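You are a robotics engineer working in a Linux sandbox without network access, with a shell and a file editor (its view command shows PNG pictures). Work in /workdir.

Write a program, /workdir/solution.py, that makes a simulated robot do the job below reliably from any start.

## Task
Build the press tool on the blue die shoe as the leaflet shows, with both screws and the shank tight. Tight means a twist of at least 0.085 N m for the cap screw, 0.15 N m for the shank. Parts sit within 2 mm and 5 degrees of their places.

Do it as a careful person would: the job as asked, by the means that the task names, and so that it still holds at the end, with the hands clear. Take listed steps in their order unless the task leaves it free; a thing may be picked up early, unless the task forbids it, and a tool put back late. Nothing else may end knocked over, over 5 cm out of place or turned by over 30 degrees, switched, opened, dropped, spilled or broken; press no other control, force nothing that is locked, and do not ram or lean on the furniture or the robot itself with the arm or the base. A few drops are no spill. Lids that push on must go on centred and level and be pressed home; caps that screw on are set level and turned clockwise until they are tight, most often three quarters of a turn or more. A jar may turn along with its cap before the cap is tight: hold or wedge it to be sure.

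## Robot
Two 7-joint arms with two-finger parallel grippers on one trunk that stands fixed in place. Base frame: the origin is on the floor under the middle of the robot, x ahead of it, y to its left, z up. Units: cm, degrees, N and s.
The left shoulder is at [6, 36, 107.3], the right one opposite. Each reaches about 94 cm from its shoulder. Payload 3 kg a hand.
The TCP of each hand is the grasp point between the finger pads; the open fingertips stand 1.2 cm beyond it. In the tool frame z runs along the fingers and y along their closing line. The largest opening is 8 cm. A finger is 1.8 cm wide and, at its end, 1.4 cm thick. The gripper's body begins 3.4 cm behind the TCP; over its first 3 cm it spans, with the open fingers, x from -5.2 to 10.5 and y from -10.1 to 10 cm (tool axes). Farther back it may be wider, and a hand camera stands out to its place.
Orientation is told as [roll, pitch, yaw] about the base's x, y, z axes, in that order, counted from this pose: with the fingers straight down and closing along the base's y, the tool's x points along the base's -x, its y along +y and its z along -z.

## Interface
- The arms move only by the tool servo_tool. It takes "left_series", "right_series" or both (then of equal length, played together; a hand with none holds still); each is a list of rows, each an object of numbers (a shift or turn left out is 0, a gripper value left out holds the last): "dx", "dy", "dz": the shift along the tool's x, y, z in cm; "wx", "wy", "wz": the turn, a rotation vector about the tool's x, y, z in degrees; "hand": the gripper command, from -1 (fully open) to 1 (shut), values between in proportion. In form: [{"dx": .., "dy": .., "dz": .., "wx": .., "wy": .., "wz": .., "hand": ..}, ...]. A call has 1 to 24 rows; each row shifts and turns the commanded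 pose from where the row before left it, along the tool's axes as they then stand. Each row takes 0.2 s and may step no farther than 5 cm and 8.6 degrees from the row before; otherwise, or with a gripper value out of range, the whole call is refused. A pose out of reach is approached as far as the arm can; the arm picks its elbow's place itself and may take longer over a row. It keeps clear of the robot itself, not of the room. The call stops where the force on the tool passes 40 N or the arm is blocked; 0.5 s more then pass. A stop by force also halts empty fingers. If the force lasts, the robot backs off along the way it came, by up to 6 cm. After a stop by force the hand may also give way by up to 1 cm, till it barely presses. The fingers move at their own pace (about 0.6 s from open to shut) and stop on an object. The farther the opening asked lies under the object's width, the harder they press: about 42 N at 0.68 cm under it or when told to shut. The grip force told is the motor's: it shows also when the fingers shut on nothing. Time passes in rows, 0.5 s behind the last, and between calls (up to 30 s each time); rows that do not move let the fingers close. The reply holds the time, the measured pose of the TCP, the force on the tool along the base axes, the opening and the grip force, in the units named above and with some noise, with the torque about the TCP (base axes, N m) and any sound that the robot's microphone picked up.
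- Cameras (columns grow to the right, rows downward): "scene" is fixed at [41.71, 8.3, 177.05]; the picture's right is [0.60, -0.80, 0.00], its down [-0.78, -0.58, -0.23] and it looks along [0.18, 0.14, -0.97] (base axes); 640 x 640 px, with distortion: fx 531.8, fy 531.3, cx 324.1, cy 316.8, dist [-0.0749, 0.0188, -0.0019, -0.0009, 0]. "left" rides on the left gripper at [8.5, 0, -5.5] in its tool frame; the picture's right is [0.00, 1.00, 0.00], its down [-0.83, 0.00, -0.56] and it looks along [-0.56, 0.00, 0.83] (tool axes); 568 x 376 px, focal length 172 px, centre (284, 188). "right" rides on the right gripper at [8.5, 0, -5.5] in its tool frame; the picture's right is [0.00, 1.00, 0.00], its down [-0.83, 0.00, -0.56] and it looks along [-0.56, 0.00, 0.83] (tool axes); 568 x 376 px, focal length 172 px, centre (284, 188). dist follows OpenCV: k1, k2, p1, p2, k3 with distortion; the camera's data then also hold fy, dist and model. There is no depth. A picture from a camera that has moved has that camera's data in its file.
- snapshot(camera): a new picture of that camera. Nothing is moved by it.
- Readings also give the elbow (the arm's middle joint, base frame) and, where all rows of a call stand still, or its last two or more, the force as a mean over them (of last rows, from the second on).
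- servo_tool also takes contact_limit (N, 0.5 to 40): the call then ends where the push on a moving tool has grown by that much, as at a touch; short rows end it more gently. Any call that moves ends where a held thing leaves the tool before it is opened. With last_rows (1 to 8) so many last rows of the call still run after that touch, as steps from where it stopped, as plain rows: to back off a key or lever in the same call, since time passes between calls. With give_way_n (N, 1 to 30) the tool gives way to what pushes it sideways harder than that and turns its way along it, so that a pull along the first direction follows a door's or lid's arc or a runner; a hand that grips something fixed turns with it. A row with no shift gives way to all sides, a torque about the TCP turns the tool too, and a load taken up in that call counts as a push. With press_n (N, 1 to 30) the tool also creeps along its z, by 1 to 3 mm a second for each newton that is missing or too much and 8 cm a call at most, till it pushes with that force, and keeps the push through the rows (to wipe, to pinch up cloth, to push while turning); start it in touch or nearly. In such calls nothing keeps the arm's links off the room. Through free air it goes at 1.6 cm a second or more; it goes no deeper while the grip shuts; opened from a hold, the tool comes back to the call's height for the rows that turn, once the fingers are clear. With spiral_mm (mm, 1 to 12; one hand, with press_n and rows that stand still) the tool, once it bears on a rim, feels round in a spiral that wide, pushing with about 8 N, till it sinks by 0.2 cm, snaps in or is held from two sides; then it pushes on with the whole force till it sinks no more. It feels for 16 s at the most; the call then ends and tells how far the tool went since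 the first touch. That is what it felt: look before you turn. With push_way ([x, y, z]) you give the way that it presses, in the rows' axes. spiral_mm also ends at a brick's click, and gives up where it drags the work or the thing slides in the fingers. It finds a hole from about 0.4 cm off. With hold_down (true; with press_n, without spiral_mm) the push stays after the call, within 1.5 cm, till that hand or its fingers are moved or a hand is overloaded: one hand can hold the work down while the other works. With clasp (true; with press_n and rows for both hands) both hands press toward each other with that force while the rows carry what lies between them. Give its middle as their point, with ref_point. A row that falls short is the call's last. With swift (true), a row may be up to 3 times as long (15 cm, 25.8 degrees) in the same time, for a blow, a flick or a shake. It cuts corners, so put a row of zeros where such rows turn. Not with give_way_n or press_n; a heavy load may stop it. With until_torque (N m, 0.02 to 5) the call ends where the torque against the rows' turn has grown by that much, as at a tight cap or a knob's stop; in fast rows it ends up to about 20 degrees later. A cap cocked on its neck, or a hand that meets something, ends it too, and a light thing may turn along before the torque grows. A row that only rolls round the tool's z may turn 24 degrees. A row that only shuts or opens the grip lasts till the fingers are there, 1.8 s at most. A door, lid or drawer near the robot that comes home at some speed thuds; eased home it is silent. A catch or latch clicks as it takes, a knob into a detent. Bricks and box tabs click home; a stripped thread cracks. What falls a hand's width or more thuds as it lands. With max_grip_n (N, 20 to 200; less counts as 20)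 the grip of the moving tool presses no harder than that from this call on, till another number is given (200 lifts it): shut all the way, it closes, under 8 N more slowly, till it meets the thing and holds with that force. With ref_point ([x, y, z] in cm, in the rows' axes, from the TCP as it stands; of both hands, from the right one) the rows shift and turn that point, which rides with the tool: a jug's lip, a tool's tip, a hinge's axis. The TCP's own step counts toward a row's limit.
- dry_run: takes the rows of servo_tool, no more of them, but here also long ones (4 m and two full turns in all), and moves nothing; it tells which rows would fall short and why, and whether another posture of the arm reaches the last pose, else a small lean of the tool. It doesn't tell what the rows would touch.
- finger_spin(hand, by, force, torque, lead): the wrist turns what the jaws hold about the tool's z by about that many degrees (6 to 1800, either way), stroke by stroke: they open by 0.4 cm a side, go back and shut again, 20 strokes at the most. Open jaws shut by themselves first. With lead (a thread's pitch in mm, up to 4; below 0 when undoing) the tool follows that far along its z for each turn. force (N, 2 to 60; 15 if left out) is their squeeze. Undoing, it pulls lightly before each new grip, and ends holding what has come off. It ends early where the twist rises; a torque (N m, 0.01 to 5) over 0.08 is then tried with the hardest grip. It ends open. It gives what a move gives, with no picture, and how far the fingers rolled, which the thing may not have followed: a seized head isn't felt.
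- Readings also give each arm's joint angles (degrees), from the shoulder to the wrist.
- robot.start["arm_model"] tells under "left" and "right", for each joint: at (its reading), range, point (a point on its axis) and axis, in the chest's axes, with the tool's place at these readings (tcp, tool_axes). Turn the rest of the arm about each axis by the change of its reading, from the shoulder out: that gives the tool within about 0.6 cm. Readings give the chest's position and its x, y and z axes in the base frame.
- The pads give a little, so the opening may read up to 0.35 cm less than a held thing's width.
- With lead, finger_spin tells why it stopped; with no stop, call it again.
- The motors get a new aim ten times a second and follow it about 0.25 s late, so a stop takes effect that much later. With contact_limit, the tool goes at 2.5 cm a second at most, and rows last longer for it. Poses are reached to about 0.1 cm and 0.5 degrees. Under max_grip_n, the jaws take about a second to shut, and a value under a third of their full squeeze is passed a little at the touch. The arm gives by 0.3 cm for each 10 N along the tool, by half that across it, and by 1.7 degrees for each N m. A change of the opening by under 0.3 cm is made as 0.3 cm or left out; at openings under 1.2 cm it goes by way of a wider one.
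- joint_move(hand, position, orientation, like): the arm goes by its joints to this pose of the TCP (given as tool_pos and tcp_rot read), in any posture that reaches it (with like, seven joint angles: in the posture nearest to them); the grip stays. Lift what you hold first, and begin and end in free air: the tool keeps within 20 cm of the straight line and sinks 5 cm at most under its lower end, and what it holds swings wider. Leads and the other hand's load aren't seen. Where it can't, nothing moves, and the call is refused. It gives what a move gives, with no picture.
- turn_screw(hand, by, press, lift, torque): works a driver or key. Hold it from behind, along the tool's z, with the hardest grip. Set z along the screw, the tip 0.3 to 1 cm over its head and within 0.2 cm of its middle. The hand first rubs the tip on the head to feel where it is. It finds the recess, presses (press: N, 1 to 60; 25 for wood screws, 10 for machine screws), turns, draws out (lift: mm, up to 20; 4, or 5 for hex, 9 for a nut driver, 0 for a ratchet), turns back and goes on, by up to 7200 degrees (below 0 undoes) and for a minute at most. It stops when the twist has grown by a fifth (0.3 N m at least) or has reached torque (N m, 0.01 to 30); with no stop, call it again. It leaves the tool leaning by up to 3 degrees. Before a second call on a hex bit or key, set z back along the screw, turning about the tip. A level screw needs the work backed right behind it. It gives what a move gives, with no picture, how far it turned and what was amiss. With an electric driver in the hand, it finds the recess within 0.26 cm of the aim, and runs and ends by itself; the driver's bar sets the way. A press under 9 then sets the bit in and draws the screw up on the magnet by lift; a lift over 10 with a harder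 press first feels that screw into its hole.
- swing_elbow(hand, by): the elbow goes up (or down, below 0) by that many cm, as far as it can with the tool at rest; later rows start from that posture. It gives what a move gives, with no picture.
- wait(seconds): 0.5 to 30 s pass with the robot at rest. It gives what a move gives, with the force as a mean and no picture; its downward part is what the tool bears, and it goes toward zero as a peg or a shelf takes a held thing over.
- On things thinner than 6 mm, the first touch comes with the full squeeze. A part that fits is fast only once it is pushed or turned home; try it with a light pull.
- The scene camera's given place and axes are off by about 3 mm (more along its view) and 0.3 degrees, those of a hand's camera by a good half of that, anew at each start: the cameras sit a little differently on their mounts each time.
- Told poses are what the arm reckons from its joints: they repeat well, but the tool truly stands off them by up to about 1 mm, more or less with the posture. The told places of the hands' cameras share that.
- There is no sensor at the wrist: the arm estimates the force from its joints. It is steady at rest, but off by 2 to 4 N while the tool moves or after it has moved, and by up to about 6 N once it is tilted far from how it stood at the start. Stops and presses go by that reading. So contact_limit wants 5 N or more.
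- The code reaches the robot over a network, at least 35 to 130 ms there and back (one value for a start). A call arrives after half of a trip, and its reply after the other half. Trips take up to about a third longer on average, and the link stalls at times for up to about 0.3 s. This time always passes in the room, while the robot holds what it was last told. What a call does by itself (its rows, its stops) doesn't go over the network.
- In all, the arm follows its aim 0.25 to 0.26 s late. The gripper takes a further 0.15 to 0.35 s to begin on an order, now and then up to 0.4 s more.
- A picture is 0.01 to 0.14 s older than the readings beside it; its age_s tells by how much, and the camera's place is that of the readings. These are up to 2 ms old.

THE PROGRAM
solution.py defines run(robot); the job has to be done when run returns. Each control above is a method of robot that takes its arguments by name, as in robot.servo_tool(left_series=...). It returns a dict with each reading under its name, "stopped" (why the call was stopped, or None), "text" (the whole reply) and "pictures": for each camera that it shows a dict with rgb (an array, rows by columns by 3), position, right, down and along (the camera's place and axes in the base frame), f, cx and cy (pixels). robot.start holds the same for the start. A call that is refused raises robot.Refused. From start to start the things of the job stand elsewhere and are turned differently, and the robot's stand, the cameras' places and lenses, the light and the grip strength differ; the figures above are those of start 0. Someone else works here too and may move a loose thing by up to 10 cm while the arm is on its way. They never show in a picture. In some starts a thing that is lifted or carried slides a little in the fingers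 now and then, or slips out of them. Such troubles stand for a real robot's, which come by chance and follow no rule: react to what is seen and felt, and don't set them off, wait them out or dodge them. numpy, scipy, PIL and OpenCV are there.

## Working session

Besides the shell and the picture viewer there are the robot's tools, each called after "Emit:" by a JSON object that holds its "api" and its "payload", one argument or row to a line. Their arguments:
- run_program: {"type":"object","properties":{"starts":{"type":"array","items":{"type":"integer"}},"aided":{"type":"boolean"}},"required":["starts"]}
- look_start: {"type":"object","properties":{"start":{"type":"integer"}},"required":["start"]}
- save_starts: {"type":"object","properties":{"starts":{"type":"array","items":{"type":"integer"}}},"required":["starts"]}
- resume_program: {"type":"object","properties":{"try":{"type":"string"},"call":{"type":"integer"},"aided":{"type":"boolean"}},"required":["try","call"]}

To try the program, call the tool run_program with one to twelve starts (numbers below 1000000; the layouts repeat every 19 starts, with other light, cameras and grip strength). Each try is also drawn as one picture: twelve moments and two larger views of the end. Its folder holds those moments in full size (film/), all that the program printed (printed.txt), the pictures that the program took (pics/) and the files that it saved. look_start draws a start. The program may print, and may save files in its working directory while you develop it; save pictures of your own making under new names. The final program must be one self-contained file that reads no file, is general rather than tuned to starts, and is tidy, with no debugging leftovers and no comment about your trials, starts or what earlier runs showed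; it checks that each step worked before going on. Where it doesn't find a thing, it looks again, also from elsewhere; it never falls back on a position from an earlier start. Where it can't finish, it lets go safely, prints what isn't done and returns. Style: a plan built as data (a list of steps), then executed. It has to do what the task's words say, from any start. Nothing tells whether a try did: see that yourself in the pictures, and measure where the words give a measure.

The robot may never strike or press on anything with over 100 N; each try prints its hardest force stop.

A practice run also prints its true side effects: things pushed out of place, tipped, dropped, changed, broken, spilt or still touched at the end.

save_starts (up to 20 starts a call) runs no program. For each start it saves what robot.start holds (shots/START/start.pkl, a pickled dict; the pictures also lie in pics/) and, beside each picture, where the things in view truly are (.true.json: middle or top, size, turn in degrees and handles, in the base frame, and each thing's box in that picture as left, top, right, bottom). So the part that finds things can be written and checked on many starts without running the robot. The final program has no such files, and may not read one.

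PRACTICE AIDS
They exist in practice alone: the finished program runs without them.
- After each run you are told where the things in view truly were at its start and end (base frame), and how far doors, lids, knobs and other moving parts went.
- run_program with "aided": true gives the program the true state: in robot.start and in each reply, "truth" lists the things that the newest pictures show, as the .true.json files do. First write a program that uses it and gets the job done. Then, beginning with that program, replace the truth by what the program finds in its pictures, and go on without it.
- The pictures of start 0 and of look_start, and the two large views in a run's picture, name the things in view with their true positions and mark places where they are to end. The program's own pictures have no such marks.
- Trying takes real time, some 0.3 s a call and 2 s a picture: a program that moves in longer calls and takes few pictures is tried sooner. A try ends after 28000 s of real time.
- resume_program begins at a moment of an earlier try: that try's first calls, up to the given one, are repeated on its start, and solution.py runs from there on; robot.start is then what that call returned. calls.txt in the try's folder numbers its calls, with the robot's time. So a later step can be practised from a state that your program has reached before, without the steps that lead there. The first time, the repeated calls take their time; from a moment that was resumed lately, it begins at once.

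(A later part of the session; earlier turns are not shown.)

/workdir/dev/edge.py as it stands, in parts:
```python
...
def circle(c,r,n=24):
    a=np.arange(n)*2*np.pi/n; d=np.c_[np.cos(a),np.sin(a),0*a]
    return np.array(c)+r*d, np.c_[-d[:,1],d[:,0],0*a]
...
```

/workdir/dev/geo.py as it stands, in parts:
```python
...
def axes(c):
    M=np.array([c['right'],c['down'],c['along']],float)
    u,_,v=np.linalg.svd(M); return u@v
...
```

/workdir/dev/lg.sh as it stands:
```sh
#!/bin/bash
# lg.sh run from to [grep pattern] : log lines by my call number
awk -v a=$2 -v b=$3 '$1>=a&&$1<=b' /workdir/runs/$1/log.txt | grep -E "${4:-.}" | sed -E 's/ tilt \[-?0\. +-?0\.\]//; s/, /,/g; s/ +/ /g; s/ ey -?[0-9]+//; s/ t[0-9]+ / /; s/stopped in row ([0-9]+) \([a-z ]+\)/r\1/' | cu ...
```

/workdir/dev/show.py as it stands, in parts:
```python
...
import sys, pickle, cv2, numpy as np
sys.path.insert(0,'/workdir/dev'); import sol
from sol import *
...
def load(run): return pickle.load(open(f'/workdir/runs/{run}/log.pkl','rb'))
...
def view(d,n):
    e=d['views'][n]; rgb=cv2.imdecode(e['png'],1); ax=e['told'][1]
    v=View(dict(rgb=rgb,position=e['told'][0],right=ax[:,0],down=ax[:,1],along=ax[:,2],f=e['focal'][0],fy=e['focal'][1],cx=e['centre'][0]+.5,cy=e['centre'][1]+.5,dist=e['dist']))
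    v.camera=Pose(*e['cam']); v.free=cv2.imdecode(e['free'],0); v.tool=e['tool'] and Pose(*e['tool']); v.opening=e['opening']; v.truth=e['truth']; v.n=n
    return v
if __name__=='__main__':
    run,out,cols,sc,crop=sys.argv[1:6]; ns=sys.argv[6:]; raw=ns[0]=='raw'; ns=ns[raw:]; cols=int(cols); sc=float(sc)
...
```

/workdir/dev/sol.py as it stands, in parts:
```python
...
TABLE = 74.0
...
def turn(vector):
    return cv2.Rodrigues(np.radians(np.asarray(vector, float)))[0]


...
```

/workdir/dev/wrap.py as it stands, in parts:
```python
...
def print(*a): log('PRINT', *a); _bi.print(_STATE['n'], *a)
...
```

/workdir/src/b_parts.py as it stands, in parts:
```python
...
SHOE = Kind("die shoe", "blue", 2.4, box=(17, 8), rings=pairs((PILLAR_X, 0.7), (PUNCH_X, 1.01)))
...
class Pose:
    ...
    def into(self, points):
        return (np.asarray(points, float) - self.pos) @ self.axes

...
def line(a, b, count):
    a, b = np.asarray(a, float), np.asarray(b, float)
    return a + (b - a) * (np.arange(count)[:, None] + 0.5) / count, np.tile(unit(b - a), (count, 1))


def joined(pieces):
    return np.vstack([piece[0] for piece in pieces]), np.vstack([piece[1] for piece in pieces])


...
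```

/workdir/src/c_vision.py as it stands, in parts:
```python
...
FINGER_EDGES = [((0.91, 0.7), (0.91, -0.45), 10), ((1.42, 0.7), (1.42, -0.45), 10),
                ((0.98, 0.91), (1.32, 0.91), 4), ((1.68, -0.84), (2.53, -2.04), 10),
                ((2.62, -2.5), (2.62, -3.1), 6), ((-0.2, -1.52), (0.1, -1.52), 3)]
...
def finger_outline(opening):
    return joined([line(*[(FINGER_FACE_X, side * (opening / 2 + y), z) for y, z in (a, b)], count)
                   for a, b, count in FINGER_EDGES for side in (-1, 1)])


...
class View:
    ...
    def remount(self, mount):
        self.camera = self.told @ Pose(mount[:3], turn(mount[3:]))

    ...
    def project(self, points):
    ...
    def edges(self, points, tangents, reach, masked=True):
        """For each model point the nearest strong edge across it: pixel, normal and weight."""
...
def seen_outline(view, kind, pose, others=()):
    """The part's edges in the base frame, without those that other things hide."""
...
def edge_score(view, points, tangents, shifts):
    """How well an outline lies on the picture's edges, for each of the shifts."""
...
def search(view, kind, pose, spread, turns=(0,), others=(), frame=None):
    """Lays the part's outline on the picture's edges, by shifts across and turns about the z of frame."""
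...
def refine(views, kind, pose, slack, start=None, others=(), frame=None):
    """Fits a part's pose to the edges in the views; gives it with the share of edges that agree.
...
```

```bash
cd /workdir && echo "== 7"; grep -n "STEP" runs/019_start7/log.txt | tail -3;  dev/lg.sh 019_start7 178 200; echo "== 13"; dev/lg.sh 019_start13 168 180; grep "would meet" runs/019_start4/log.txt | head -1 | cut -c150-700
```

```text
== 7
194:156 t254 STEP put in the punch plate
219:175 t285 STEP put in the left punch
252:201 t369 STEP put in the right punch
178 move<travel r [49.81,29.46,88.17] [-0.2,0.1,114.4] F [-0.1,0.2,-0.3] Tz 0.1 w 2.62 0.1 
179 fit sight<sight_loose tool block [179] [50.78 25.78 74.05] yaw -115.3 moved [ 0.09 -0.13 -0.03] sup 1.00 TRUE err [-0.02 -0.12 0.05] y-115.0 t0
179 fit sight<sight_loose punch [179] [49.84 29.51 74.61] yaw -115.3 moved [-0.05 -0.01 0. ] sup 0.90 TRUE err [-0.06 -0.09 0.06] y-115.0 t0
180 move<take r [49.8,29.43,82.13] [-0.2,0.1,114.4] F [1.0,-1.3,0.7] Tz 0.04 w 2.62 0.0 
181 fit sight<sight_loose tool block [181] [50.77 25.83 74.02] yaw -115.2 moved [-0.02 0.04 -0.03] sup 1.00 TRUE err [-0.03 -0.07 0.02] y-115.0 t0
181 fit sight<sight_loose punch [181] [49.8 29.6 74.57] yaw -115.2 moved [-0.02 0.04 0. ] sup 0.84 TRUE err [-0.1 -0. 0.02] y-115.0 t0
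182 feel<take r contact=8 [49.82,29.54,80.63] [-0.2,0.1,114.4] F [-0.4,-0.5,1.0] Tz 0.03 w 2.62 0.1 
183 fingers<take r [49.87,29.55,80.69] [0.1,-0.2,114.4] F [0.8,-0.9,2.0] Tz 0.16 w 1.04 20.9 
184 feel<take r contact=18 [49.88,29.53,83.11] [0.1,-0.2,114.3] F [0.5,-0.7,-1.2] Tz -0.01 w 1.08 20.5 
185 move<travel r [60.79,3.31,91.68] [0.1,-0.1,89.6] F [0.6,-0.9,0.1] Tz 0.08 w 1.08 21.3 
186 fit check_load<bring punch [186] [60.75 3.37 85.57] yaw -140.0 tilt [0.1 0.1] moved [-0.03 -0. 0.01] sup 0.93 TRUE err [-0.14 0.08 0.02] y-142.0 t0
186 fit sight<sight_built punch plate [186] [60.83 2.06 81.5 ] yaw -90.2 moved [-0.05 0.08 0.07] sup 0.91 TRUE err [-0.07 -0.04 0. ] y-90.0 t0
187 move<bring r [60.7,3.31,90.35] [0.0,-0.5,89.7] F [0.4,-1.2,0.6] Tz 0.22 w 1.08 20.8 
188 fit check_load<bring punch [188] [60.7 3.52 84.21] yaw -140.0 tilt [ 0.3 -0.2] moved [-0.07 -0. -0.01] sup 0.70 TRUE err [-0.09 0.11 -0.04] y-142.0 t0
188 fit sight<sight_built punch plate [188] [60.83 1.95 81.52] yaw -90.2 moved [-0.06 -0.03 0.09] sup 0.87 TRUE err [-0.07 -0.15 0.02] y-90.0 t0
189 move<bring r [60.75,3.15,89.18] [-0.5,-0.4,89.7] F [0.8,-0.8,0.3] Tz 0.35 w 1.08 20.8 
190 feel<lower r contact=7.0 [60.71,3.19,88.8] [-0.4,-0.3,89.7] F [0.2,-0.9,1.0] Tz 0.11 w 1.08 21.3 !! r6: touch
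191 feel<lower r contact=9 [60.74,3.12,88.81] [-0.4,-0.3,89.7] F [0.1,-1.7,1.7] Tz 0.2 w 1.08 20.7 !! r5: touch
192 lower<fit r press_n=10 spiral_=3 [60.5,3.51,88.68] [-0.6,-0.5,90.4] F [0.7,-1.6,6.5] Tz 0.17 w 1.11 20.6 !! the right tool went since the first touch: [-0.21,0.33,-0.11]
193 feel<lower r contact=9 [60.56,3.49,88.12] [-0.8,-0.6,89.6] F [-0.3,-0.3,1.0] Tz 0.2 w 1.12 20.4 !! r7: touch
194 feel<lower r contact=9 [60.43,3.49,88.1] [-0.1,-0.3,89.6] F [0.5,-0.4,1.2] Tz 0.11 w 1.12 21.3 !! r4: touch
195 lower<fit r press_n=10 spiral_=3 [60.37,3.24,87.52] [-0.6,-0.8,88.8] F [1.5,-0.1,8.6] Tz -0.05 w 1.12 20.5 !! the right tool went since the first touch: [-0.02,-0.25,-0.56]
196 feel<lower r contact=9 [60.39,3.46,87.47] [-1.0,-0.6,89.5] F [0.1,-1.3,-0.4] Tz 0.26 w 1.12 20.9 !! r5: touch
197 lower<fit r press_n=10 spiral_=3 [60.18,3.79,83.95] [-1.3,0.6,91.2] F [0.0,-0.5,1.7] Tz 0.2 w 1.1 20.7 !! the right tool went since the first touch: [-0.24,0.25,-3.49] r4: it sank and bears again,or is held from two sides
198 fingers<let_go r [60.16,3.79,83.97] [-1.2,0.6,91.2] F [-0.9,-0.5,0.7] Tz 0.14 w 1.91 0.2 
199 back_off<let_go r [60.2,3.78,87.41] [-1.3,0.5,91.2] F [0.3,-1.1,0.0] Tz -0.22 w 1.9 0.1 
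200 move<fit r [60.17,3.8,91.91] [-1.3,0.6,91.2] F [-0.3,-0.6,0.0] Tz 0.05 w 1.9 0.1 
== 13
168 back_off<let_go r [76.15,-8.94,84.08] [0.0,0.0,79.8] F [-0.1,-0.3,-0.9] Tz -0.03 w 2.95 0.0 
169 move<fit r [76.13,-8.98,88.56] [0.0,0.0,79.8] F [-0.2,-0.5,0.4] Tz -0.08 w 2.95 0.0 
170 fit sight<sight_built die shoe [170] [76.02 -2.93 74.02] yaw -90.0 moved [-0.04 0.05 0.02] sup 0.94 
170 fit sight<fit die spring [170] [76.14 -9. 78.51] yaw -90.0 moved [ 0.12 0.13 -0. ] sup 1.00 TRUE err [0.04 0.1 0.01] y16.0 t0
170 STEP put in the punch plate
170 PLAN punch plate right cost 1.3 [ 72.76 -32.6 76.36] yaw 75 lean -0
171 move<travel r [72.86,-32.54,84.6] [0.2,-0.2,75.5] F [-0.6,-0.5,0.5] Tz 0.11 w 5.45 0.0 
172 fit sight<sight_loose punch plate [172] [ 72.93 -32.49 75.55] yaw -104.6 moved [ 0.09 -0.23 0.09] sup 0.91 TRUE err [0.03 0.01 0.15] y-104.0 t0
173 move<take r [72.83,-32.8,78.79] [0.2,-0.2,75.5] F [-0.4,-0.7,0.4] Tz 0.07 w 5.45 0.1 
174 fit sight<sight_loose punch plate [174] [ 72.95 -32.48 75.52] yaw -104.7 moved [ 0.02 0.01 -0.02] sup 0.89 TRUE err [0.05 0.02 0.12] y-104.0 t0
175 feel<take r contact=8 [72.85,-32.8,76.43] [0.2,-0.2,75.5] F [-1.3,-0.4,0.3] Tz 0.06 w 5.45 0.1 
176 fingers<take r [72.86,-32.81,76.43] [0.2,-0.2,75.5] F [-1.3,-0.5,0.6] Tz 0.06 w 4.0 31.0 
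177 feel<take r contact=18 [72.84,-32.88,78.87] [0.2,-0.2,75.5] F [-1.1,-1.2,-5.5] Tz -0.06 w 4.0 31.6 
178 move<travel r [72.75,-29.7,87.39] [0.4,-0.1,77.0] F [0.2,-0.3,0.9] Tz 0.0 w 0.0 24.0 !! r4: the held thing left the tool
178 PRINT put in the punch plate: the right arm did not get there: r4: the held thing left the tool; the commanded pose is now the measured one
as far as the arm can: row 19 (row 19: the arm would meet the other arm
```

```bash
cd /workdir && cat > /tmp/a.py <<'E'
import sys,glob; sys.path.insert(0,'dev')
from show import *
np.set_printoptions(precision=2, suppress=True, linewidth=200)
for r in sorted(glob.glob('runs/01[89]_*')):
    d=load(r[5:]); m=d['steps'][-1]['mounts']; sh=[t for t in d['steps'][-1]['things'] if t[0]=='die shoe'][0]
    print(r[5:],m[0],m[1],sh[1],round(Pose(sh[1],sh[2]).yaw,1))
E
python3 /tmp/a.py; python3 dev/show.py 019_start5 /tmp/o.png 3 1 - raw 12 14 16 019_start6:19 019_start6:21 019_start6:23 019_start7:12 019_start7:186 019_start7:188
```

```text
018_start0 [-0.05  0.04  0.11  0.17 -0.28  0.02] [-0.15  0.01 -0.02 -0.2   0.48 -0.09] [66.04  6.97 74.03] -90.1
018_start1 [ 0.   -0.16  0.04 -0.2  -0.06 -0.03] [-0.06 -0.04  0.1   0.04  0.69 -0.09] [60.97 -3.   74.04] -90.1
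018_start3 [-0.13 -0.02 -0.13  0.34  0.29 -0.03] [ 0.17  0.06  0.    0.42 -0.2  -0.07] [60.86  2.14 74.02] -90.0
019_start10 [-0.01 -0.23 -0.32 -0.35  0.16  0.02] [-0.24  0.2  -0.27  0.19  0.31  0.21] [71.08 -7.97 74.05] -90.0
019_start13 [-0.11 -0.04 -0.31 -0.1  -0.14  0.02] [-0.37  0.13 -0.04  0.27  0.35  0.01] [76.06 -2.98 74.  ] -90.1
019_start14 [ 0.06  0.08  0.26 -0.07  0.03  0.08] [-0.42  0.04 -0.01 -0.16  1.66 -1.34] [76.14  6.9  74.13] -90.1
019_start2 [ 0.16  0.27  0.2   0.45 -0.29 -0.21] [-0.02 -0.1  -0.16 -0.23 -0.05 -0.08] [ 70.91 -12.98  73.98] -90.0
019_start4 [ 0.08  0.11 -0.06  0.34 -0.08  0.02] [-0.03  0.04  0.15 -0.18  0.09 -0.  ] [ 65.97 -13.02  73.93] -89.9
019_start5 [-0.21 -0.18  0.03 -0.27  0.52 -0.08] [-0.5  -0.07 -0.09 -0.58  1.54 -2.43] [71.11  7.06 74.03] -89.9
019_start6 [ 0.18  0.05  0.04 -0.06 -0.09 -0.03] [-0.25  0.18 -0.44  0.34  0.57  0.17] [ 61.1  -13.03  74.04] -90.0
019_start7 [-0.12  0.04 -0.    0.5   0.18 -0.14] [ 0.23 -0.06 -0.24  0.27 -0.55 -0.25] [60.89  1.98 73.93] -89.8
019_start8 [ 0.1   0.12  0.45 -0.18 -0.31 -0.  ] [-0.17  0.11 -0.27  0.07  0.22 -0.01] [61.    2.   73.92] -90.1
019_start9 [-0.11  0.02 -0.09 -0.15  0.22 -0.1 ] [-0.07  0.33  0.04  0.59  0.44 -0.01] [ 66.   -12.9   73.91] -90.0
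```

View /tmp/o.png

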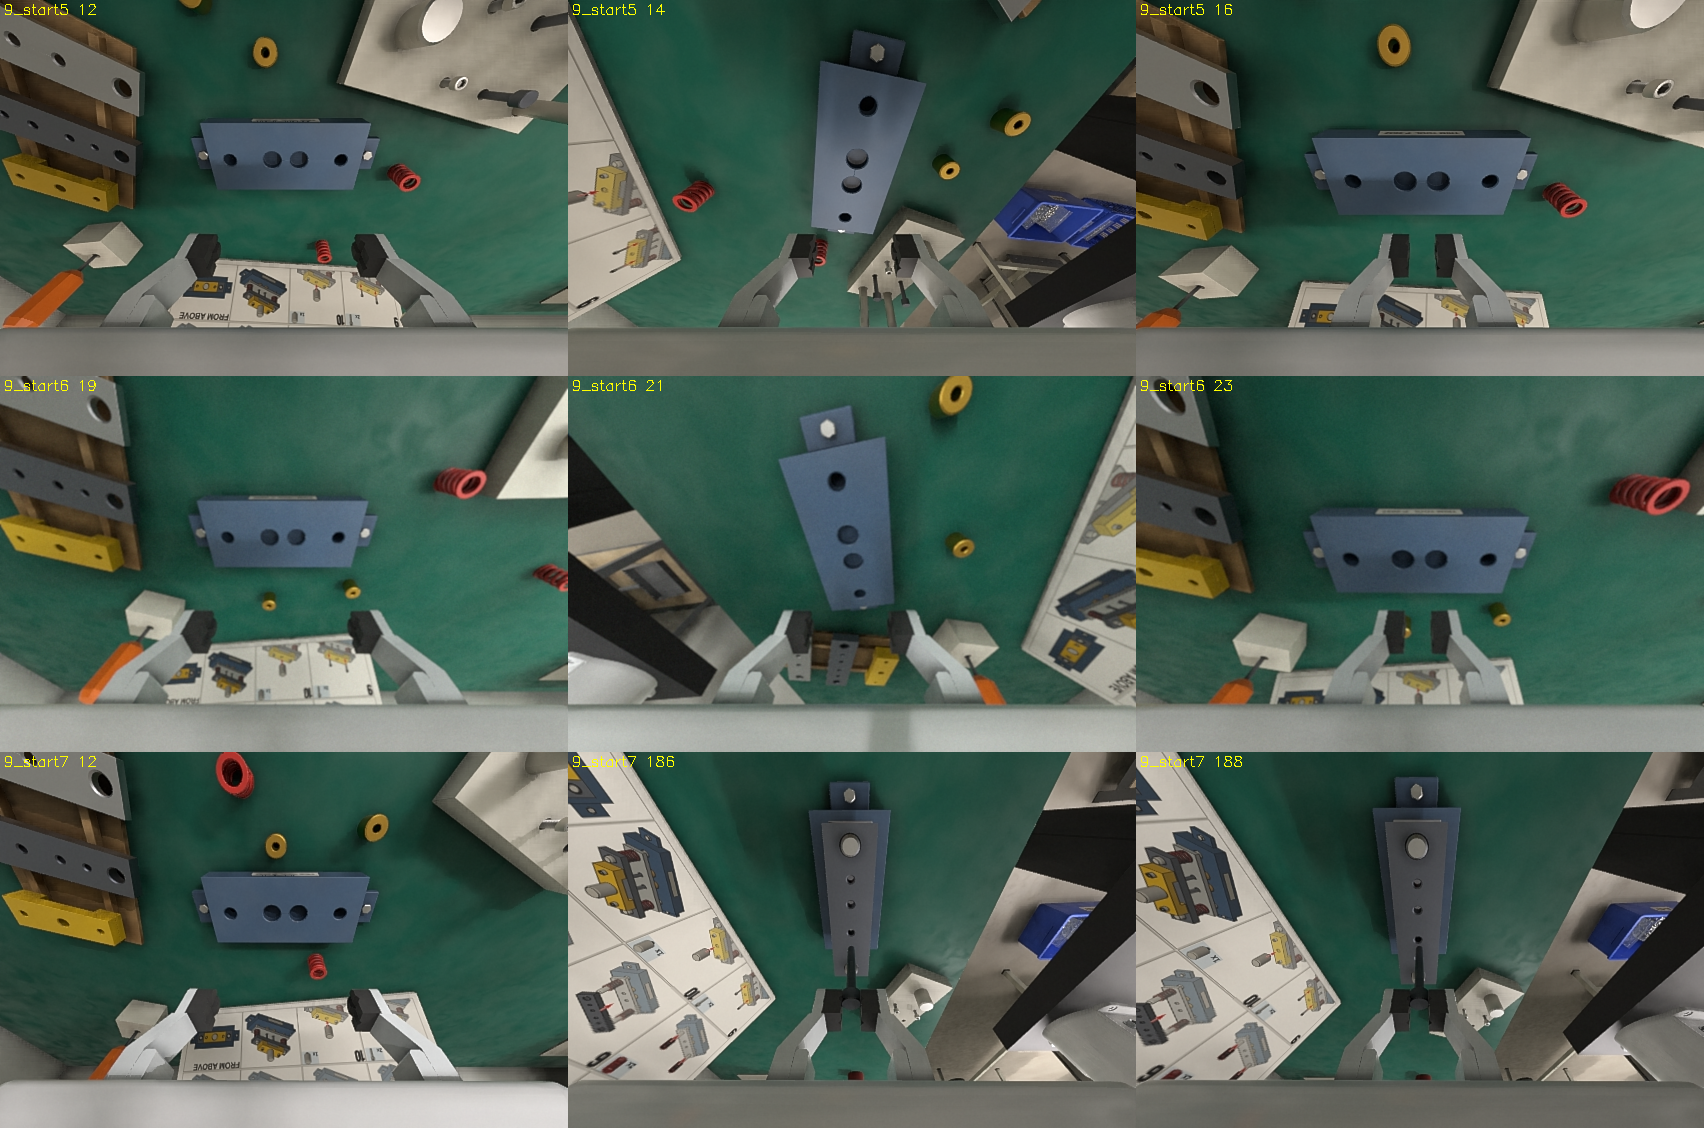

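```bash
cd /workdir && cat > dev/cal.py <<'E'
import sys,glob; sys.path.insert(0,'/workdir/dev')
from show import *
np.set_printoptions(precision=2, suppress=True, linewidth=200)
def calibrate(views, shoe, verbose=False, wf=1.0):
    def shoe_at(x, k):
        return Pose(shoe.pos + x[6:9] + x[10 + 3 * k:13 + 3 * k], turn([0, 0, x[9]]) @ shoe.axes)
    def misses(x):
        parts = [0.4 * x / slack]
        for k, points, on_shoe, pixels, across, weight in found:
            views[k].remount(x[:6])
            seen = views[k].project(shoe_at(x, k).out(points) if on_shoe else points)
            parts.append(((seen - pixels) * across).sum(1) * weight * (1 if on_shoe else wf))
        return np.concatenate(parts)
    slack = np.array([0.25] * 3 + [0.17] * 3 + [1, 1, 0.06, 2] + [0.01] * 3 * len(views))
    x = np.zeros(len(slack))
    for v in views: v.remount(x[:6])
    steps = np.arange(-0.7, 0.71, 0.05)
    shifts = np.stack(np.meshgrid(steps, steps, steps[::4]), -1).reshape(-1, 3)
    fingers = [(v.tool.out(finger_outline(v.opening)[0]), finger_outline(v.opening)[1] @ v.tool.axes.T) for v in views]
    score = sum(edge_score(v, *f, -shifts @ v.camera.axes.T) for v, f in zip(views, fingers))
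    x[:3] = shifts[score.argmax()]
    for reach, with_shoe in ((2, False), (3, True), (2, True), (1.5, True)):
        found = []
        for v in views: v.remount(x[:6])
        if with_shoe and not x[6:].any():
            shoe = search(views[0], SHOE, shoe, 1.0, np.arange(-3, 3.1, 0.75))
        for k, v in enumerate(views):
            found.append((k, fingers[k][0], False, *v.edges(*fingers[k], reach, masked=False)))
            if with_shoe:
                points, tangents = seen_outline(v, SHOE, shoe_at(x, k))
                found.append((k, shoe_at(x, k).into(points), True, *v.edges(points, tangents, reach)))
        x = least_squares(misses, x, loss="soft_l1", f_scale=0.25, max_nfev=10).x
        x[6:] *= with_shoe
    out = []
    for k, points, on_shoe, pixels, across, weight in found:
        seen = views[k].project(shoe_at(x, k).out(points) if on_shoe else points)
        r = ((seen - pixels) * across).sum(1); out.append((k, on_shoe, points, r, weight, seen, across))
    return x, shoe_at(x, 0), out
def sets():
    for r in sorted(glob.glob('/workdir/runs/01[89]_*')):
        r = r.split('/')[-1]; d = load(r)
        sh = [t for t in d['steps'][1]['things'] if t[0] == 'die shoe'][0]
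        ns = [n for n in sorted(d['views']) if d['steps'][1]['n'] < n <= d['steps'][2]['n']]
        for h, s in ((1, ns[:3]), (0, ns[3:])):
            yield r, h, [view(d, n) for n in s], Pose(sh[1], sh[2]), d['steps'][-1]['mounts'][h], d
if __name__ == '__main__':
    R = {}
    for r, h, views, shoe, old, d in sets():
        x, s, out = calibrate(views, shoe)
        R[r, h] = x, out
        print(r[4:], h, x[:6], 'd', x[:6] - old, s.pos - np.round(s.pos), 'rms', np.array([np.sqrt(np.average(np.minimum(o[3] ** 2, 1), weights=o[4] + 1e-9)) for o in out]))
    pickle.dump(R, open('/tmp/cal.pkl', 'wb'))
E
time python3 dev/cal.py
```

```text
start0 1 [-0.61 -0.12  0.19 -0.04  0.49  0.68] d [-0.47 -0.13  0.21  0.16  0.01  0.76] [ 0.01 -0.27 -0.21] rms [0.53 0.4  0.54 0.3  0.64 0.42]
start0 0 [-0.06  0.04  0.11  0.17 -0.23  0.02] d [-0.01  0.   -0.    0.    0.05 -0.  ] [ 0.04 -0.02  0.02] rms [0.25 0.25 0.22 0.25 0.53 0.34]
start1 1 [ 0.   -0.04  0.1   0.06  0.27 -0.09] d [ 0.07  0.   -0.01  0.02 -0.42  0.  ] [-0.05  0.04  0.03] rms [0.26 0.4  0.33 0.28 0.47 0.33]
start1 0 [ 0.17  0.58  0.01  0.18  0.88 -0.75] d [ 0.17  0.74 -0.03  0.38  0.95 -0.72] [0.47 0.46 0.39] rms [0.7  0.41 0.7  0.43 0.66 0.35]
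start3 1 [ 0.71 -0.23  0.35 -0.03 -0.43 -0.27] d [ 0.54 -0.28  0.35 -0.45 -0.23 -0.2 ] [ 0.08  0.38 -0.34] rms [0.55 0.4  0.51 0.77 0.59 0.41]
start3 0 [-0.63 -0.27  0.22  0.07  0.21  0.22] d [-0.5  -0.25  0.35 -0.28 -0.08  0.25] [ 0.01 -0.46 -0.4 ] rms [0.51 0.32 0.5  0.38 0.55 0.39]
start10 1 [-0.21  0.18 -0.25  0.03  0.17  0.21] d [ 0.02 -0.02  0.02 -0.16 -0.14 -0.01] [-0.01  0.12 -0.04] rms [0.28 0.28 0.44 0.32 0.44 0.34]
start10 0 [-0.   -0.55  0.23 -0.    0.12  0.07] d [ 0.01 -0.32  0.55  0.35 -0.04  0.05] [0.03 0.04 0.36] rms [0.52 0.26 0.56 0.25 0.48 0.34]
start13 1 [-0.34  0.11 -0.03  0.13  0.13  0.01] d [ 0.04 -0.02  0.01 -0.14 -0.22  0.  ] [0.03 0.01 0.14] rms [0.31 0.39 0.32 0.32 0.42 0.33]
start13 0 [-0.11 -0.05 -0.29 -0.01 -0.06  0.15] d [-0.   -0.01  0.02  0.1   0.08  0.13] [ 0.05  0.05 -0.02] rms [0.41 0.37 0.38 0.36 0.5  0.33]
start14 1 [-0.17  0.27  0.28  0.31 -0.08 -0.01] d [ 0.25  0.23  0.29  0.47 -1.74  1.33] [0.01 0.03 0.06] rms [0.27 0.34 0.3  0.31 0.43 0.34]
start14 0 [0.04 0.09 0.24 0.07 0.13 0.09] d [-0.01  0.02 -0.02  0.14  0.1   0.01] [ 0.12 -0.07  0.14] rms [0.28 0.34 0.31 0.33 0.44 0.36]
start2 1 [-0.72 -0.54  0.58  0.24  1.15  0.22] d [-0.69 -0.43  0.74  0.47  1.2   0.29] [-0.21 -0.28  0.35] rms [0.57 0.51 0.59 0.72 0.69 0.54]
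start2 0 [ 0.14  0.25  0.21  0.32 -0.2  -0.2 ] d [-0.01 -0.02  0.01 -0.12  0.08  0.01] [-0.07  0.03 -0.04] rms [0.22 0.28 0.27 0.32 0.45 0.31]
start4 1 [-0.02  0.03  0.17 -0.12  0.06  0.02] d [ 0.01 -0.    0.01  0.06 -0.03  0.02] [ 0.04 -0.03 -0.03] rms [0.34 0.28 0.32 0.37 0.47 0.34]
start4 0 [ 0.06  0.08 -0.04  0.12  0.12  0.06] d [-0.03 -0.03  0.02 -0.22  0.2   0.04] [ 0.01  0.03 -0.08] rms [0.25 0.29 0.25 0.27 0.49 0.35]
start5 1 [-0.2   0.32  0.11  0.52  0.05 -0.05] d [ 0.3   0.39  0.21  1.11 -1.49  2.38] [0.01 0.01 0.  ] rms [0.21 0.28 0.37 0.4  0.44 0.35]
start5 0 [-0.17 -0.16  0.01 -0.13  0.32 -0.06] d [ 0.03  0.02 -0.02  0.15 -0.21  0.02] [0.09 0.02 0.03] rms [0.26 0.33 0.32 0.31 0.5  0.39]
start6 1 [0.49 0.7  0.01 0.36 0.   0.59] d [ 0.75  0.52  0.45  0.02 -0.57  0.42] [-0.35 -0.38 -0.14] rms [0.71 0.38 0.61 0.49 0.73 0.39]
start6 0 [ 0.15  0.07  0.02  0.11  0.06 -0.04] d [-0.02  0.02 -0.02  0.17  0.15 -0.01] [0.05 0.   0.05] rms [0.37 0.31 0.33 0.34 0.46 0.36]
start7 1 [-0.48  0.14  0.4   0.22 -0.53  0.97] d [-0.72  0.19  0.64 -0.05  0.02  1.22] [ 0.46  0.31 -0.41] rms [0.66 0.33 0.82 0.36 0.78 0.32]
start7 0 [-0.62  0.03  0.05  0.41  0.41  0.51] d [-0.5  -0.01  0.05 -0.09  0.24  0.66] [-0.08 -0.39 -0.12] rms [0.61 0.41 0.57 0.53 0.52 0.36]
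start8 1 [-0.12 -0.22  0.23  0.09  0.07  0.19] d [ 0.04 -0.33  0.5   0.02 -0.16  0.21] [0.05 0.11 0.38] rms [0.54 0.32 0.53 0.29 0.49 0.36]
start8 0 [ 0.08  0.14  0.44 -0.02 -0.12  0.01] d [-0.03  0.02 -0.01  0.17  0.19  0.02] [-0.04  0.04 -0.08] rms [0.33 0.27 0.24 0.26 0.51 0.37]
start9 1 [-0.03  0.28  0.07  0.28  0.16 -0.03] d [ 0.04 -0.04  0.02 -0.31 -0.27 -0.02] [-0.06  0.03 -0.16] rms [0.27 0.29 0.3  0.32 0.44 0.37]
start9 0 [-0.12 -0.01  0.02  0.08  0.38  0.09] d [-0.02 -0.03  0.11  0.23  0.16  0.2 ] [-0.04  0.17 -0.23] rms [0.44 0.36 0.5  0.44 0.54 0.34]
real	0m11.712s
user	0m16.852s
sys	0m0.708s
```

```bash
cd /workdir && cat > /tmp/a.py <<'E'
import sys; sys.path.insert(0,'dev')
from cal import *
R=pickle.load(open('/tmp/cal.pkl','rb'))
ims=[]
for r,h,views,shoe,old,d in sets():
    if (r,h) in (('019_start5',1),):
        x,out=R[r,h]
        for k,v in enumerate(views):
            l,t,rr,b,sc=100,225,470,335,4.4
            im=cv2.resize(v.rgb[t:b,l:rr].astype(np.uint8),None,fx=sc,fy=sc,interpolation=cv2.INTER_CUBIC)
            o=out[2*k]
            for q in o[5]: cv2.circle(im,tuple(np.round(((q+.5-[l,t])*sc-.5)*16).astype(int).tolist()),16,(255,0,255),-1,cv2.LINE_AA,4)
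            ims.append(im)
cv2.imwrite('/tmp/o.png',np.vstack(ims)[...,::-1])
good=[(x,out) for x,out in R.values() if np.sqrt(np.average(np.minimum(out[0][3]**2,1),weights=out[0][4]+1e-9))<.4]
idx=np.cumsum([0]+[c for a,b,c in FINGER_EDGES for s in (0,1)])
for k in range(3):
    A=np.array([out[2*k][3] for x,out in good]); W=np.array([out[2*k][4] for x,out in good])
    print(k,np.array([np.median(A[:,a:b]) for a,b in zip(idx,idx[1:])]),np.array([np.std(np.median(A[:,a:b],1)) for a,b in zip(idx,idx[1:])]))
E
python3 /tmp/a.py
```

```text
0 [ 0.12 -0.03  0.14 -0.01 -0.02  0.15 -0.1   0.05 -0.36  0.33 -0.01 -0.03] [0.18 0.16 0.12 0.12 0.45 0.17 0.09 0.1  0.21 0.14 0.88 0.41]
1 [-0.15  0.01 -0.12 -0.   -0.03  0.07  0.07 -0.22  0.24 -0.35  0.05 -0.2 ] [0.16 0.2  0.12 0.17 0.33 0.13 0.12 0.16 0.17 0.13 0.64 0.5 ]
2 [-0.18  0.26 -0.15  0.28 -0.11  0.13  0.19 -0.24  0.8  -0.93 -0.12  0.07] [0.18 0.21 0.15 0.15 0.13 0.12 0.16 0.15 0.19 0.32 0.32 0.59]
```

View /tmp/o.png

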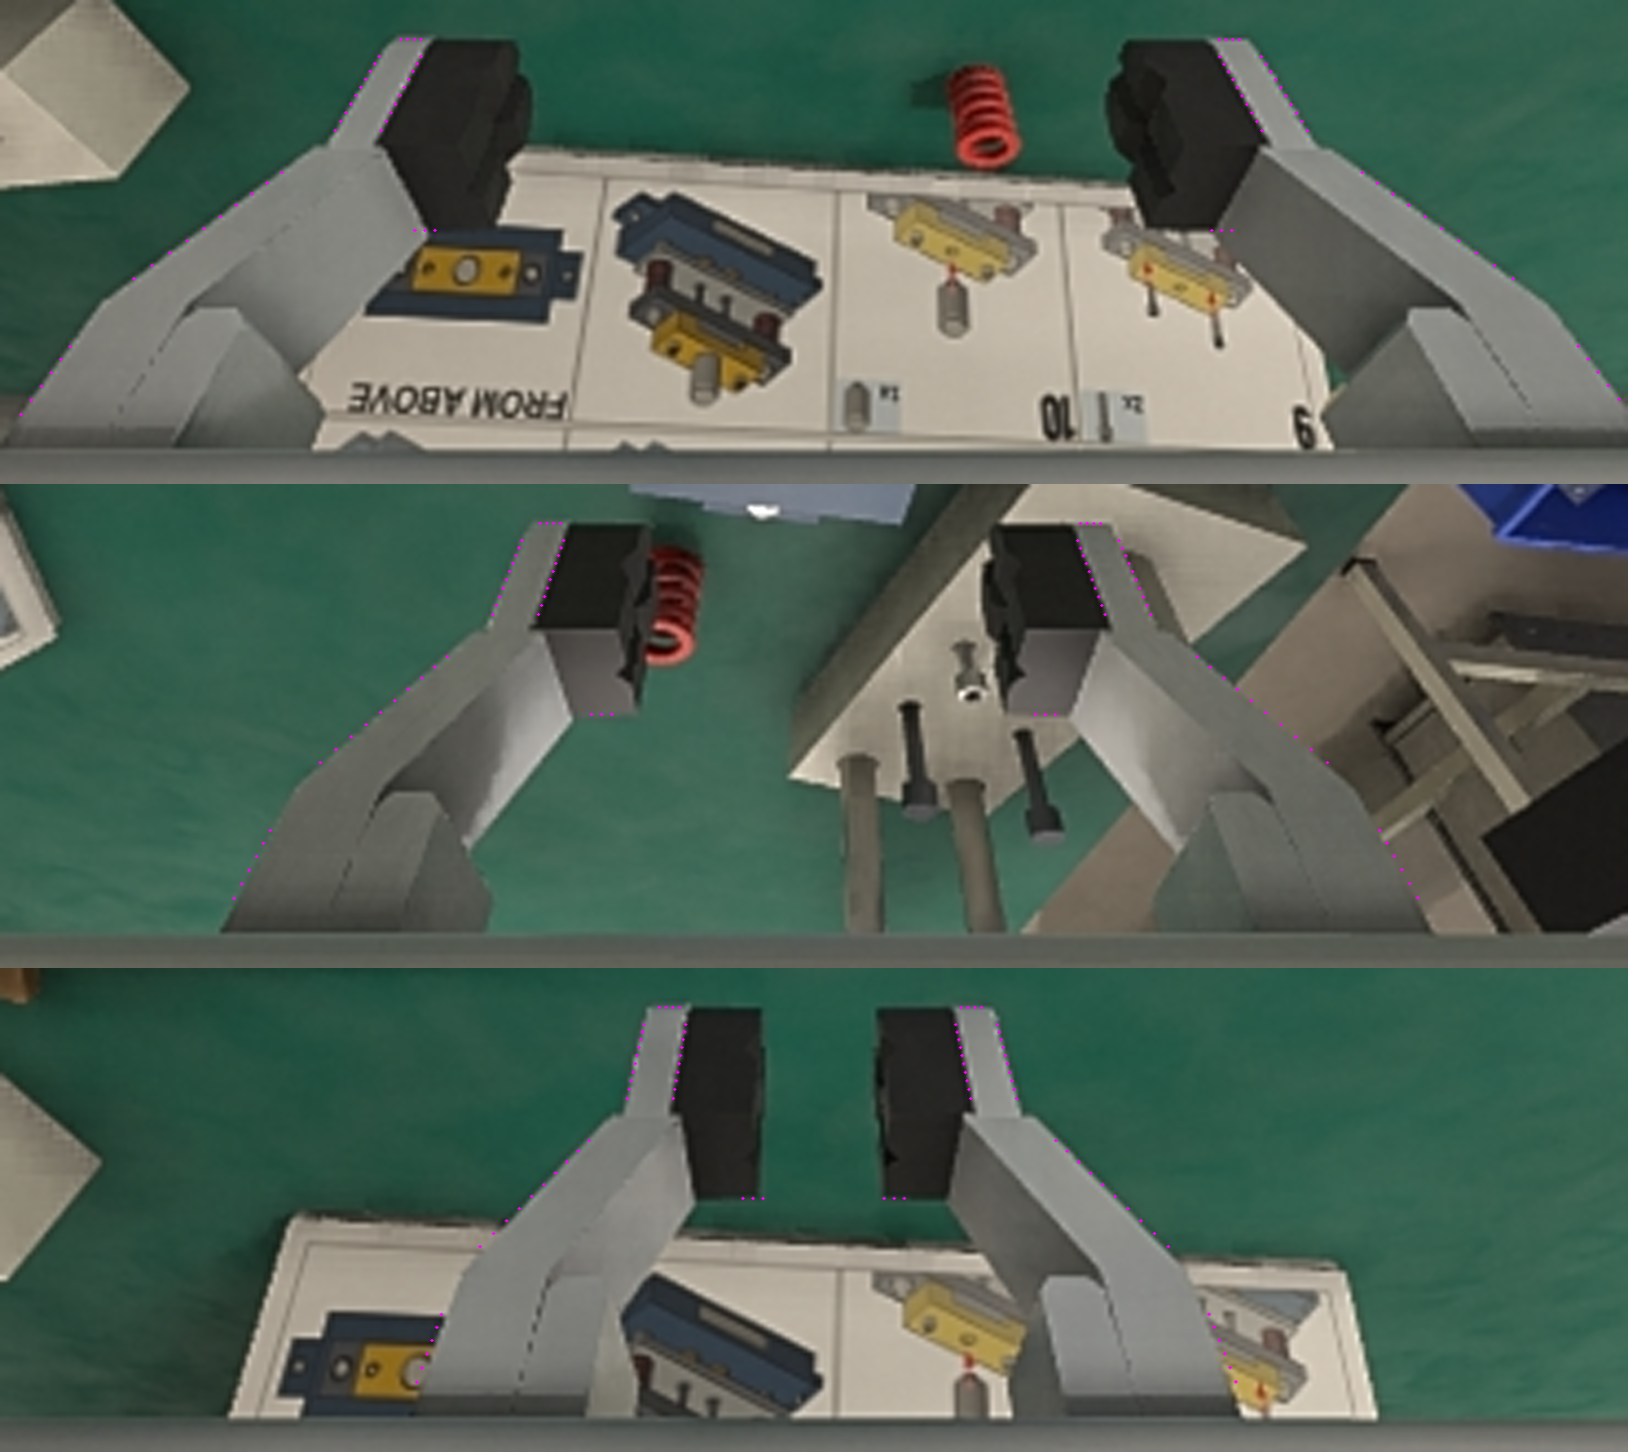

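```bash
cd /workdir && cat > dev/cal.py <<'E'
import sys,glob; sys.path.insert(0,'/workdir/dev')
from show import *
np.set_printoptions(precision=2, suppress=True, linewidth=200)
EDGES = [((0.88,0.91, 0.7), (0.88,0.91, -0.45), 10), ((0.88,1.42, 0.7), (0.88,1.42, -0.45), 10),
         ((0.88,0.2, 0.91), (0.88,1.32, 0.91), 10), ((0.9,1.68, -0.84), (0.95,2.53, -2.04), 10),
         ((1.05,2.56, -2.55), (1.05,2.56, -3.1), 6), ((-0.88,0.25, -0.62), (-0.88,0.8, -0.62), 6)]
def fo(opening, E=None):
    return joined([line(*[(x, side * (opening / 2 + y), z) for x, y, z in (a, b)], count) for a, b, count in (E or EDGES) for side in (-1, 1)])
def calibrate(views, shoe, stages=((4, False), (2, False), (3, True), (2, True), (1.5, True)), wf=1.0, loose=0.01):
    def shoe_at(x, k):
        return Pose(shoe.pos + x[6:9] + x[10 + 3 * k:13 + 3 * k], turn([0, 0, x[9]]) @ shoe.axes)
    def misses(x):
        parts = [0.4 * x / slack]
        for k, points, on_shoe, pixels, across, weight in found:
            views[k].remount(x[:6])
            seen = views[k].project(shoe_at(x, k).out(points) if on_shoe else points)
            parts.append(((seen - pixels) * across).sum(1) * weight * (1 if on_shoe else wf))
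        return np.concatenate(parts)
    slack = np.array([0.15] * 3 + [0.1] * 3 + [1, 1, 0.04, 2] + [loose] * 3 * len(views))
    x = np.zeros(len(slack)); shoe = Pose(np.r_[shoe.pos[:2], TABLE], shoe.axes)
    for v in views: v.remount(x[:6])
    seen = [refine([v], SHOE, shoe, (1, 1, .3, 0, 0, 3), search(v, SHOE, shoe, 1.2, np.arange(-3, 3.1, 1)))[0] for v in views]
    fingers = [(v.tool.out(fo(v.opening)[0]), fo(v.opening)[1] @ v.tool.axes.T) for v in views]
    for reach, with_fingers in stages:
        found = []
        for k, v in enumerate(views):
            v.remount(x[:6])
            if with_fingers:
                found.append((k, fingers[k][0], False, *v.edges(*fingers[k], reach, masked=False)))
            points, tangents = seen_outline(v, SHOE, seen[k])
            found.append((k, seen[k].into(points), True, *v.edges(points, tangents, min(reach, 2))))
        x = least_squares(misses, x, loss="soft_l1", f_scale=0.25, max_nfev=10).x
        seen = [shoe_at(x, k) for k in range(len(views))]
    out = []; misses(x)
    for k, points, on_shoe, pixels, across, weight in found:
        s = views[k].project(shoe_at(x, k).out(points) if on_shoe else points)
        r = ((s - pixels) * across).sum(1); out.append((k, on_shoe, points, r, weight, s, across, pixels))
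    return x, shoe_at(x, 0), out
def sets(pat='01[89]_*'):
    for r in sorted(glob.glob('/workdir/runs/' + pat)):
        r = r.split('/')[-1]; d = load(r)
        sh = [t for t in d['steps'][1]['things'] if t[0] == 'die shoe'][0]
        ns = [n for n in sorted(d['views']) if d['steps'][1]['n'] < n <= d['steps'][2]['n']]
        for h, s in ((1, ns[:len(ns)//2]), (0, ns[len(ns)//2:])):
            yield r, h, [view(d, n) for n in s], Pose(sh[1], sh[2]), d['steps'][-1]['mounts'][h], d
def rms(out): return np.array([np.sqrt(np.average(np.minimum(o[3] ** 2, 1), weights=o[4] + 1e-9)) for o in out])
if __name__ == '__main__':
    R = {}
    for r, h, views, shoe, old, d in sets():
        x0, s, out = calibrate(views, shoe, ((2, False), (2, False)))
        x, s, out = calibrate(views, shoe)
        R[r, h] = x, out, x0
        print(r[9:], h, x[:6], 'shoe only d', (x0 - x)[:3], 'old d', (old - x[:6])[:3], s.pos - np.round(s.pos), 'rms', rms(out)[::2])
    pickle.dump(R, open('/tmp/cal.pkl', 'wb'))
    X = np.array([v[0][:6] for v in R.values()]); X0 = np.array([v[2][:6] for v in R.values()])
    print(X.mean(0), X.std(0), X0.mean(0), X0.std(0), (X0 - X).mean(0), (X0 - X).std(0))
E
time python3 dev/cal.py
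```

```text
0 1 [-0.1  -0.06 -0.02 -0.48  0.2  -0.07] shoe only d [0.09 0.08 0.05] old d [-0.04  0.07 -0.  ] [0.07 0.07 0.07] rms [0.49 0.53 0.55]
0 0 [-0.08 -0.02  0.09 -0.11 -0.16 -0.  ] shoe only d [-0.05  0.08  0.03] old d [0.03 0.06 0.01] [ 0.06 -0.01  0.05] rms [0.47 0.48 0.58]
1 1 [ 0.   -0.12  0.1  -0.36  0.3  -0.07] shoe only d [0.15 0.12 0.02] old d [-0.07  0.08  0.01] [0.   0.05 0.05] rms [0.4  0.49 0.49]
1 0 [-0.01 -0.2   0.01 -0.31  0.02  0.  ] shoe only d [-0.03  0.17  0.05] old d [0.01 0.04 0.03] [-0.02  0.02  0.04] rms [0.43 0.51 0.52]
3 1 [ 0.14 -0.05  0.01 -0.12  0.01 -0.05] shoe only d [-0.05 -0.    0.02] old d [ 0.03  0.1  -0.  ] [ 0.06 -0.01  0.07] rms [0.44 0.51 0.52]
3 0 [-0.09 -0.12 -0.14 -0.23  0.01 -0.01] shoe only d [ 0.05  0.05 -0.02] old d [-0.05  0.11  0.01] [ 0.02 -0.01  0.02] rms [0.48 0.49 0.57]
10 1 [-0.23  0.12 -0.29 -0.28  0.26  0.2 ] shoe only d [ 0.06  0.03 -0.01] old d [-0.01  0.09  0.02] [0.   0.13 0.02] rms [0.4  0.54 0.49]
10 0 [ 0.01 -0.27 -0.35 -0.49  0.08  0.07] shoe only d [0.02 0.18 0.09] old d [-0.02  0.04  0.03] [0.08 0.03 0.09] rms [0.42 0.47 0.48]
13 1 [-0.34  0.05 -0.04 -0.09  0.15 -0.01] shoe only d [ 0.08 -0.05  0.11] old d [-0.03  0.07 -0.  ] [0.04 0.01 0.16] rms [0.45 0.49 0.51]
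13 0 [-0.14 -0.08 -0.35 -0.27 -0.01 -0.06] shoe only d [-0.03  0.12  0.06] old d [0.02 0.04 0.04] [0.09 0.04 0.06] rms [0.41 0.45 0.46]
14 1 [-0.18  0.18  0.27 -0.11 -0.06 -0.01] shoe only d [0.1  0.04 0.04] old d [-0.24 -0.15 -0.28] [0.05 0.03 0.12] rms [0.44 0.51 0.52]
14 0 [ 0.07  0.02  0.23 -0.3   0.03  0.17] shoe only d [-0.04  0.08  0.15] old d [-0.01  0.06  0.03] [ 0.15 -0.08  0.18] rms [0.46 0.48 0.51]
2 1 [-0.03 -0.17 -0.19 -0.51 -0.01 -0.08] shoe only d [-0.02  0.16  0.07] old d [0.01 0.07 0.03] [0.06 0.03 0.06] rms [0.42 0.48 0.54]
2 0 [ 0.15  0.18  0.2  -0.05 -0.18 -0.1 ] shoe only d [-0.08  0.02 -0.06] old d [ 0.01  0.09 -0.  ] [-0.02  0.05  0.01] rms [0.46 0.53 0.52]
4 1 [-0.04 -0.02  0.13 -0.42  0.11 -0.06] shoe only d [0.04 0.15 0.02] old d [0.01 0.06 0.03] [ 0.06 -0.03  0.02] rms [0.48 0.53 0.55]
4 0 [ 0.05  0.01 -0.07 -0.24  0.13  0.02] shoe only d [-0.08  0.03 -0.07] old d [0.03 0.1  0.01] [ 0.04  0.02 -0.02] rms [0.44 0.49 0.53]
5 1 [-0.23  0.24  0.09  0.09  0.2  -0.07] shoe only d [ 0.07 -0.02 -0.02] old d [-0.27 -0.31 -0.18] [0.06 0.04 0.05] rms [0.44 0.5  0.5 ]
5 0 [-0.19 -0.23  0.01 -0.47  0.39 -0.06] shoe only d [0.13 0.15 0.05] old d [-0.02  0.05  0.02] [0.12 0.04 0.06] rms [0.43 0.47 0.45]
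6 1 [-0.21  0.09 -0.47 -0.19  0.27  0.14] shoe only d [ 0.09  0.03 -0.01] old d [-0.05  0.09  0.03] [ 0.04 -0.01  0.01] rms [0.42 0.48 0.48]
6 0 [ 0.16 -0.01 -0.   -0.28 -0.01 -0.04] shoe only d [-0.05  0.15  0.09] old d [0.01 0.05 0.04] [ 0.09 -0.01  0.09] rms [0.46 0.53 0.54]
7 1 [ 0.15 -0.14 -0.24 -0.25  0.02 -0.14] shoe only d [-0.12  0.07  0.01] old d [0.08 0.09 0.  ] [-0.    0.06  0.05] rms [0.41 0.52 0.44]
7 0 [-0.1  -0.05  0.   -0.03  0.08 -0.06] shoe only d [ 0.01  0.06 -0.08] old d [-0.02  0.09 -0.  ] [-0.04 -0.04 -0.05] rms [0.51 0.5  0.56]
8 1 [-0.15  0.05 -0.32 -0.24  0.09 -0.07] shoe only d [0.07 0.09 0.03] old d [-0.02  0.06  0.05] [0.08 0.08 0.03] rms [0.43 0.47 0.43]
8 0 [ 0.09  0.05  0.43 -0.48 -0.16  0.04] shoe only d [-0.1   0.2  -0.03] old d [0.02 0.06 0.02] [ 0.01  0.03 -0.04] rms [0.43 0.46 0.49]
9 1 [-0.03  0.21  0.04 -0.11  0.2   0.  ] shoe only d [ 0.08  0.04 -0.14] old d [-0.04  0.11  0.  ] [-0.02  0.04 -0.11] rms [0.48 0.54 0.52]
9 0 [-0.09 -0.04 -0.12 -0.43  0.13 -0.02] shoe only d [ 0.03  0.09 -0.05] old d [-0.02  0.05  0.02] [ 0.02  0.1  -0.04] rms [0.49 0.52 0.54]
[-0.05 -0.01 -0.04 -0.26  0.08 -0.01] [0.13 0.13 0.21 0.16 0.14 0.08] [-0.04  0.07 -0.02  0.16  0.04  0.02] [0.1  0.11 0.21 0.12 0.08 0.04] [ 0.02  0.08  0.02  0.42 -0.04  0.04] [0.07 0.06 0.06 0.12 0.11 0.07]
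real	0m15.918s
user	0m25.910s
sys	0m0.282s
```

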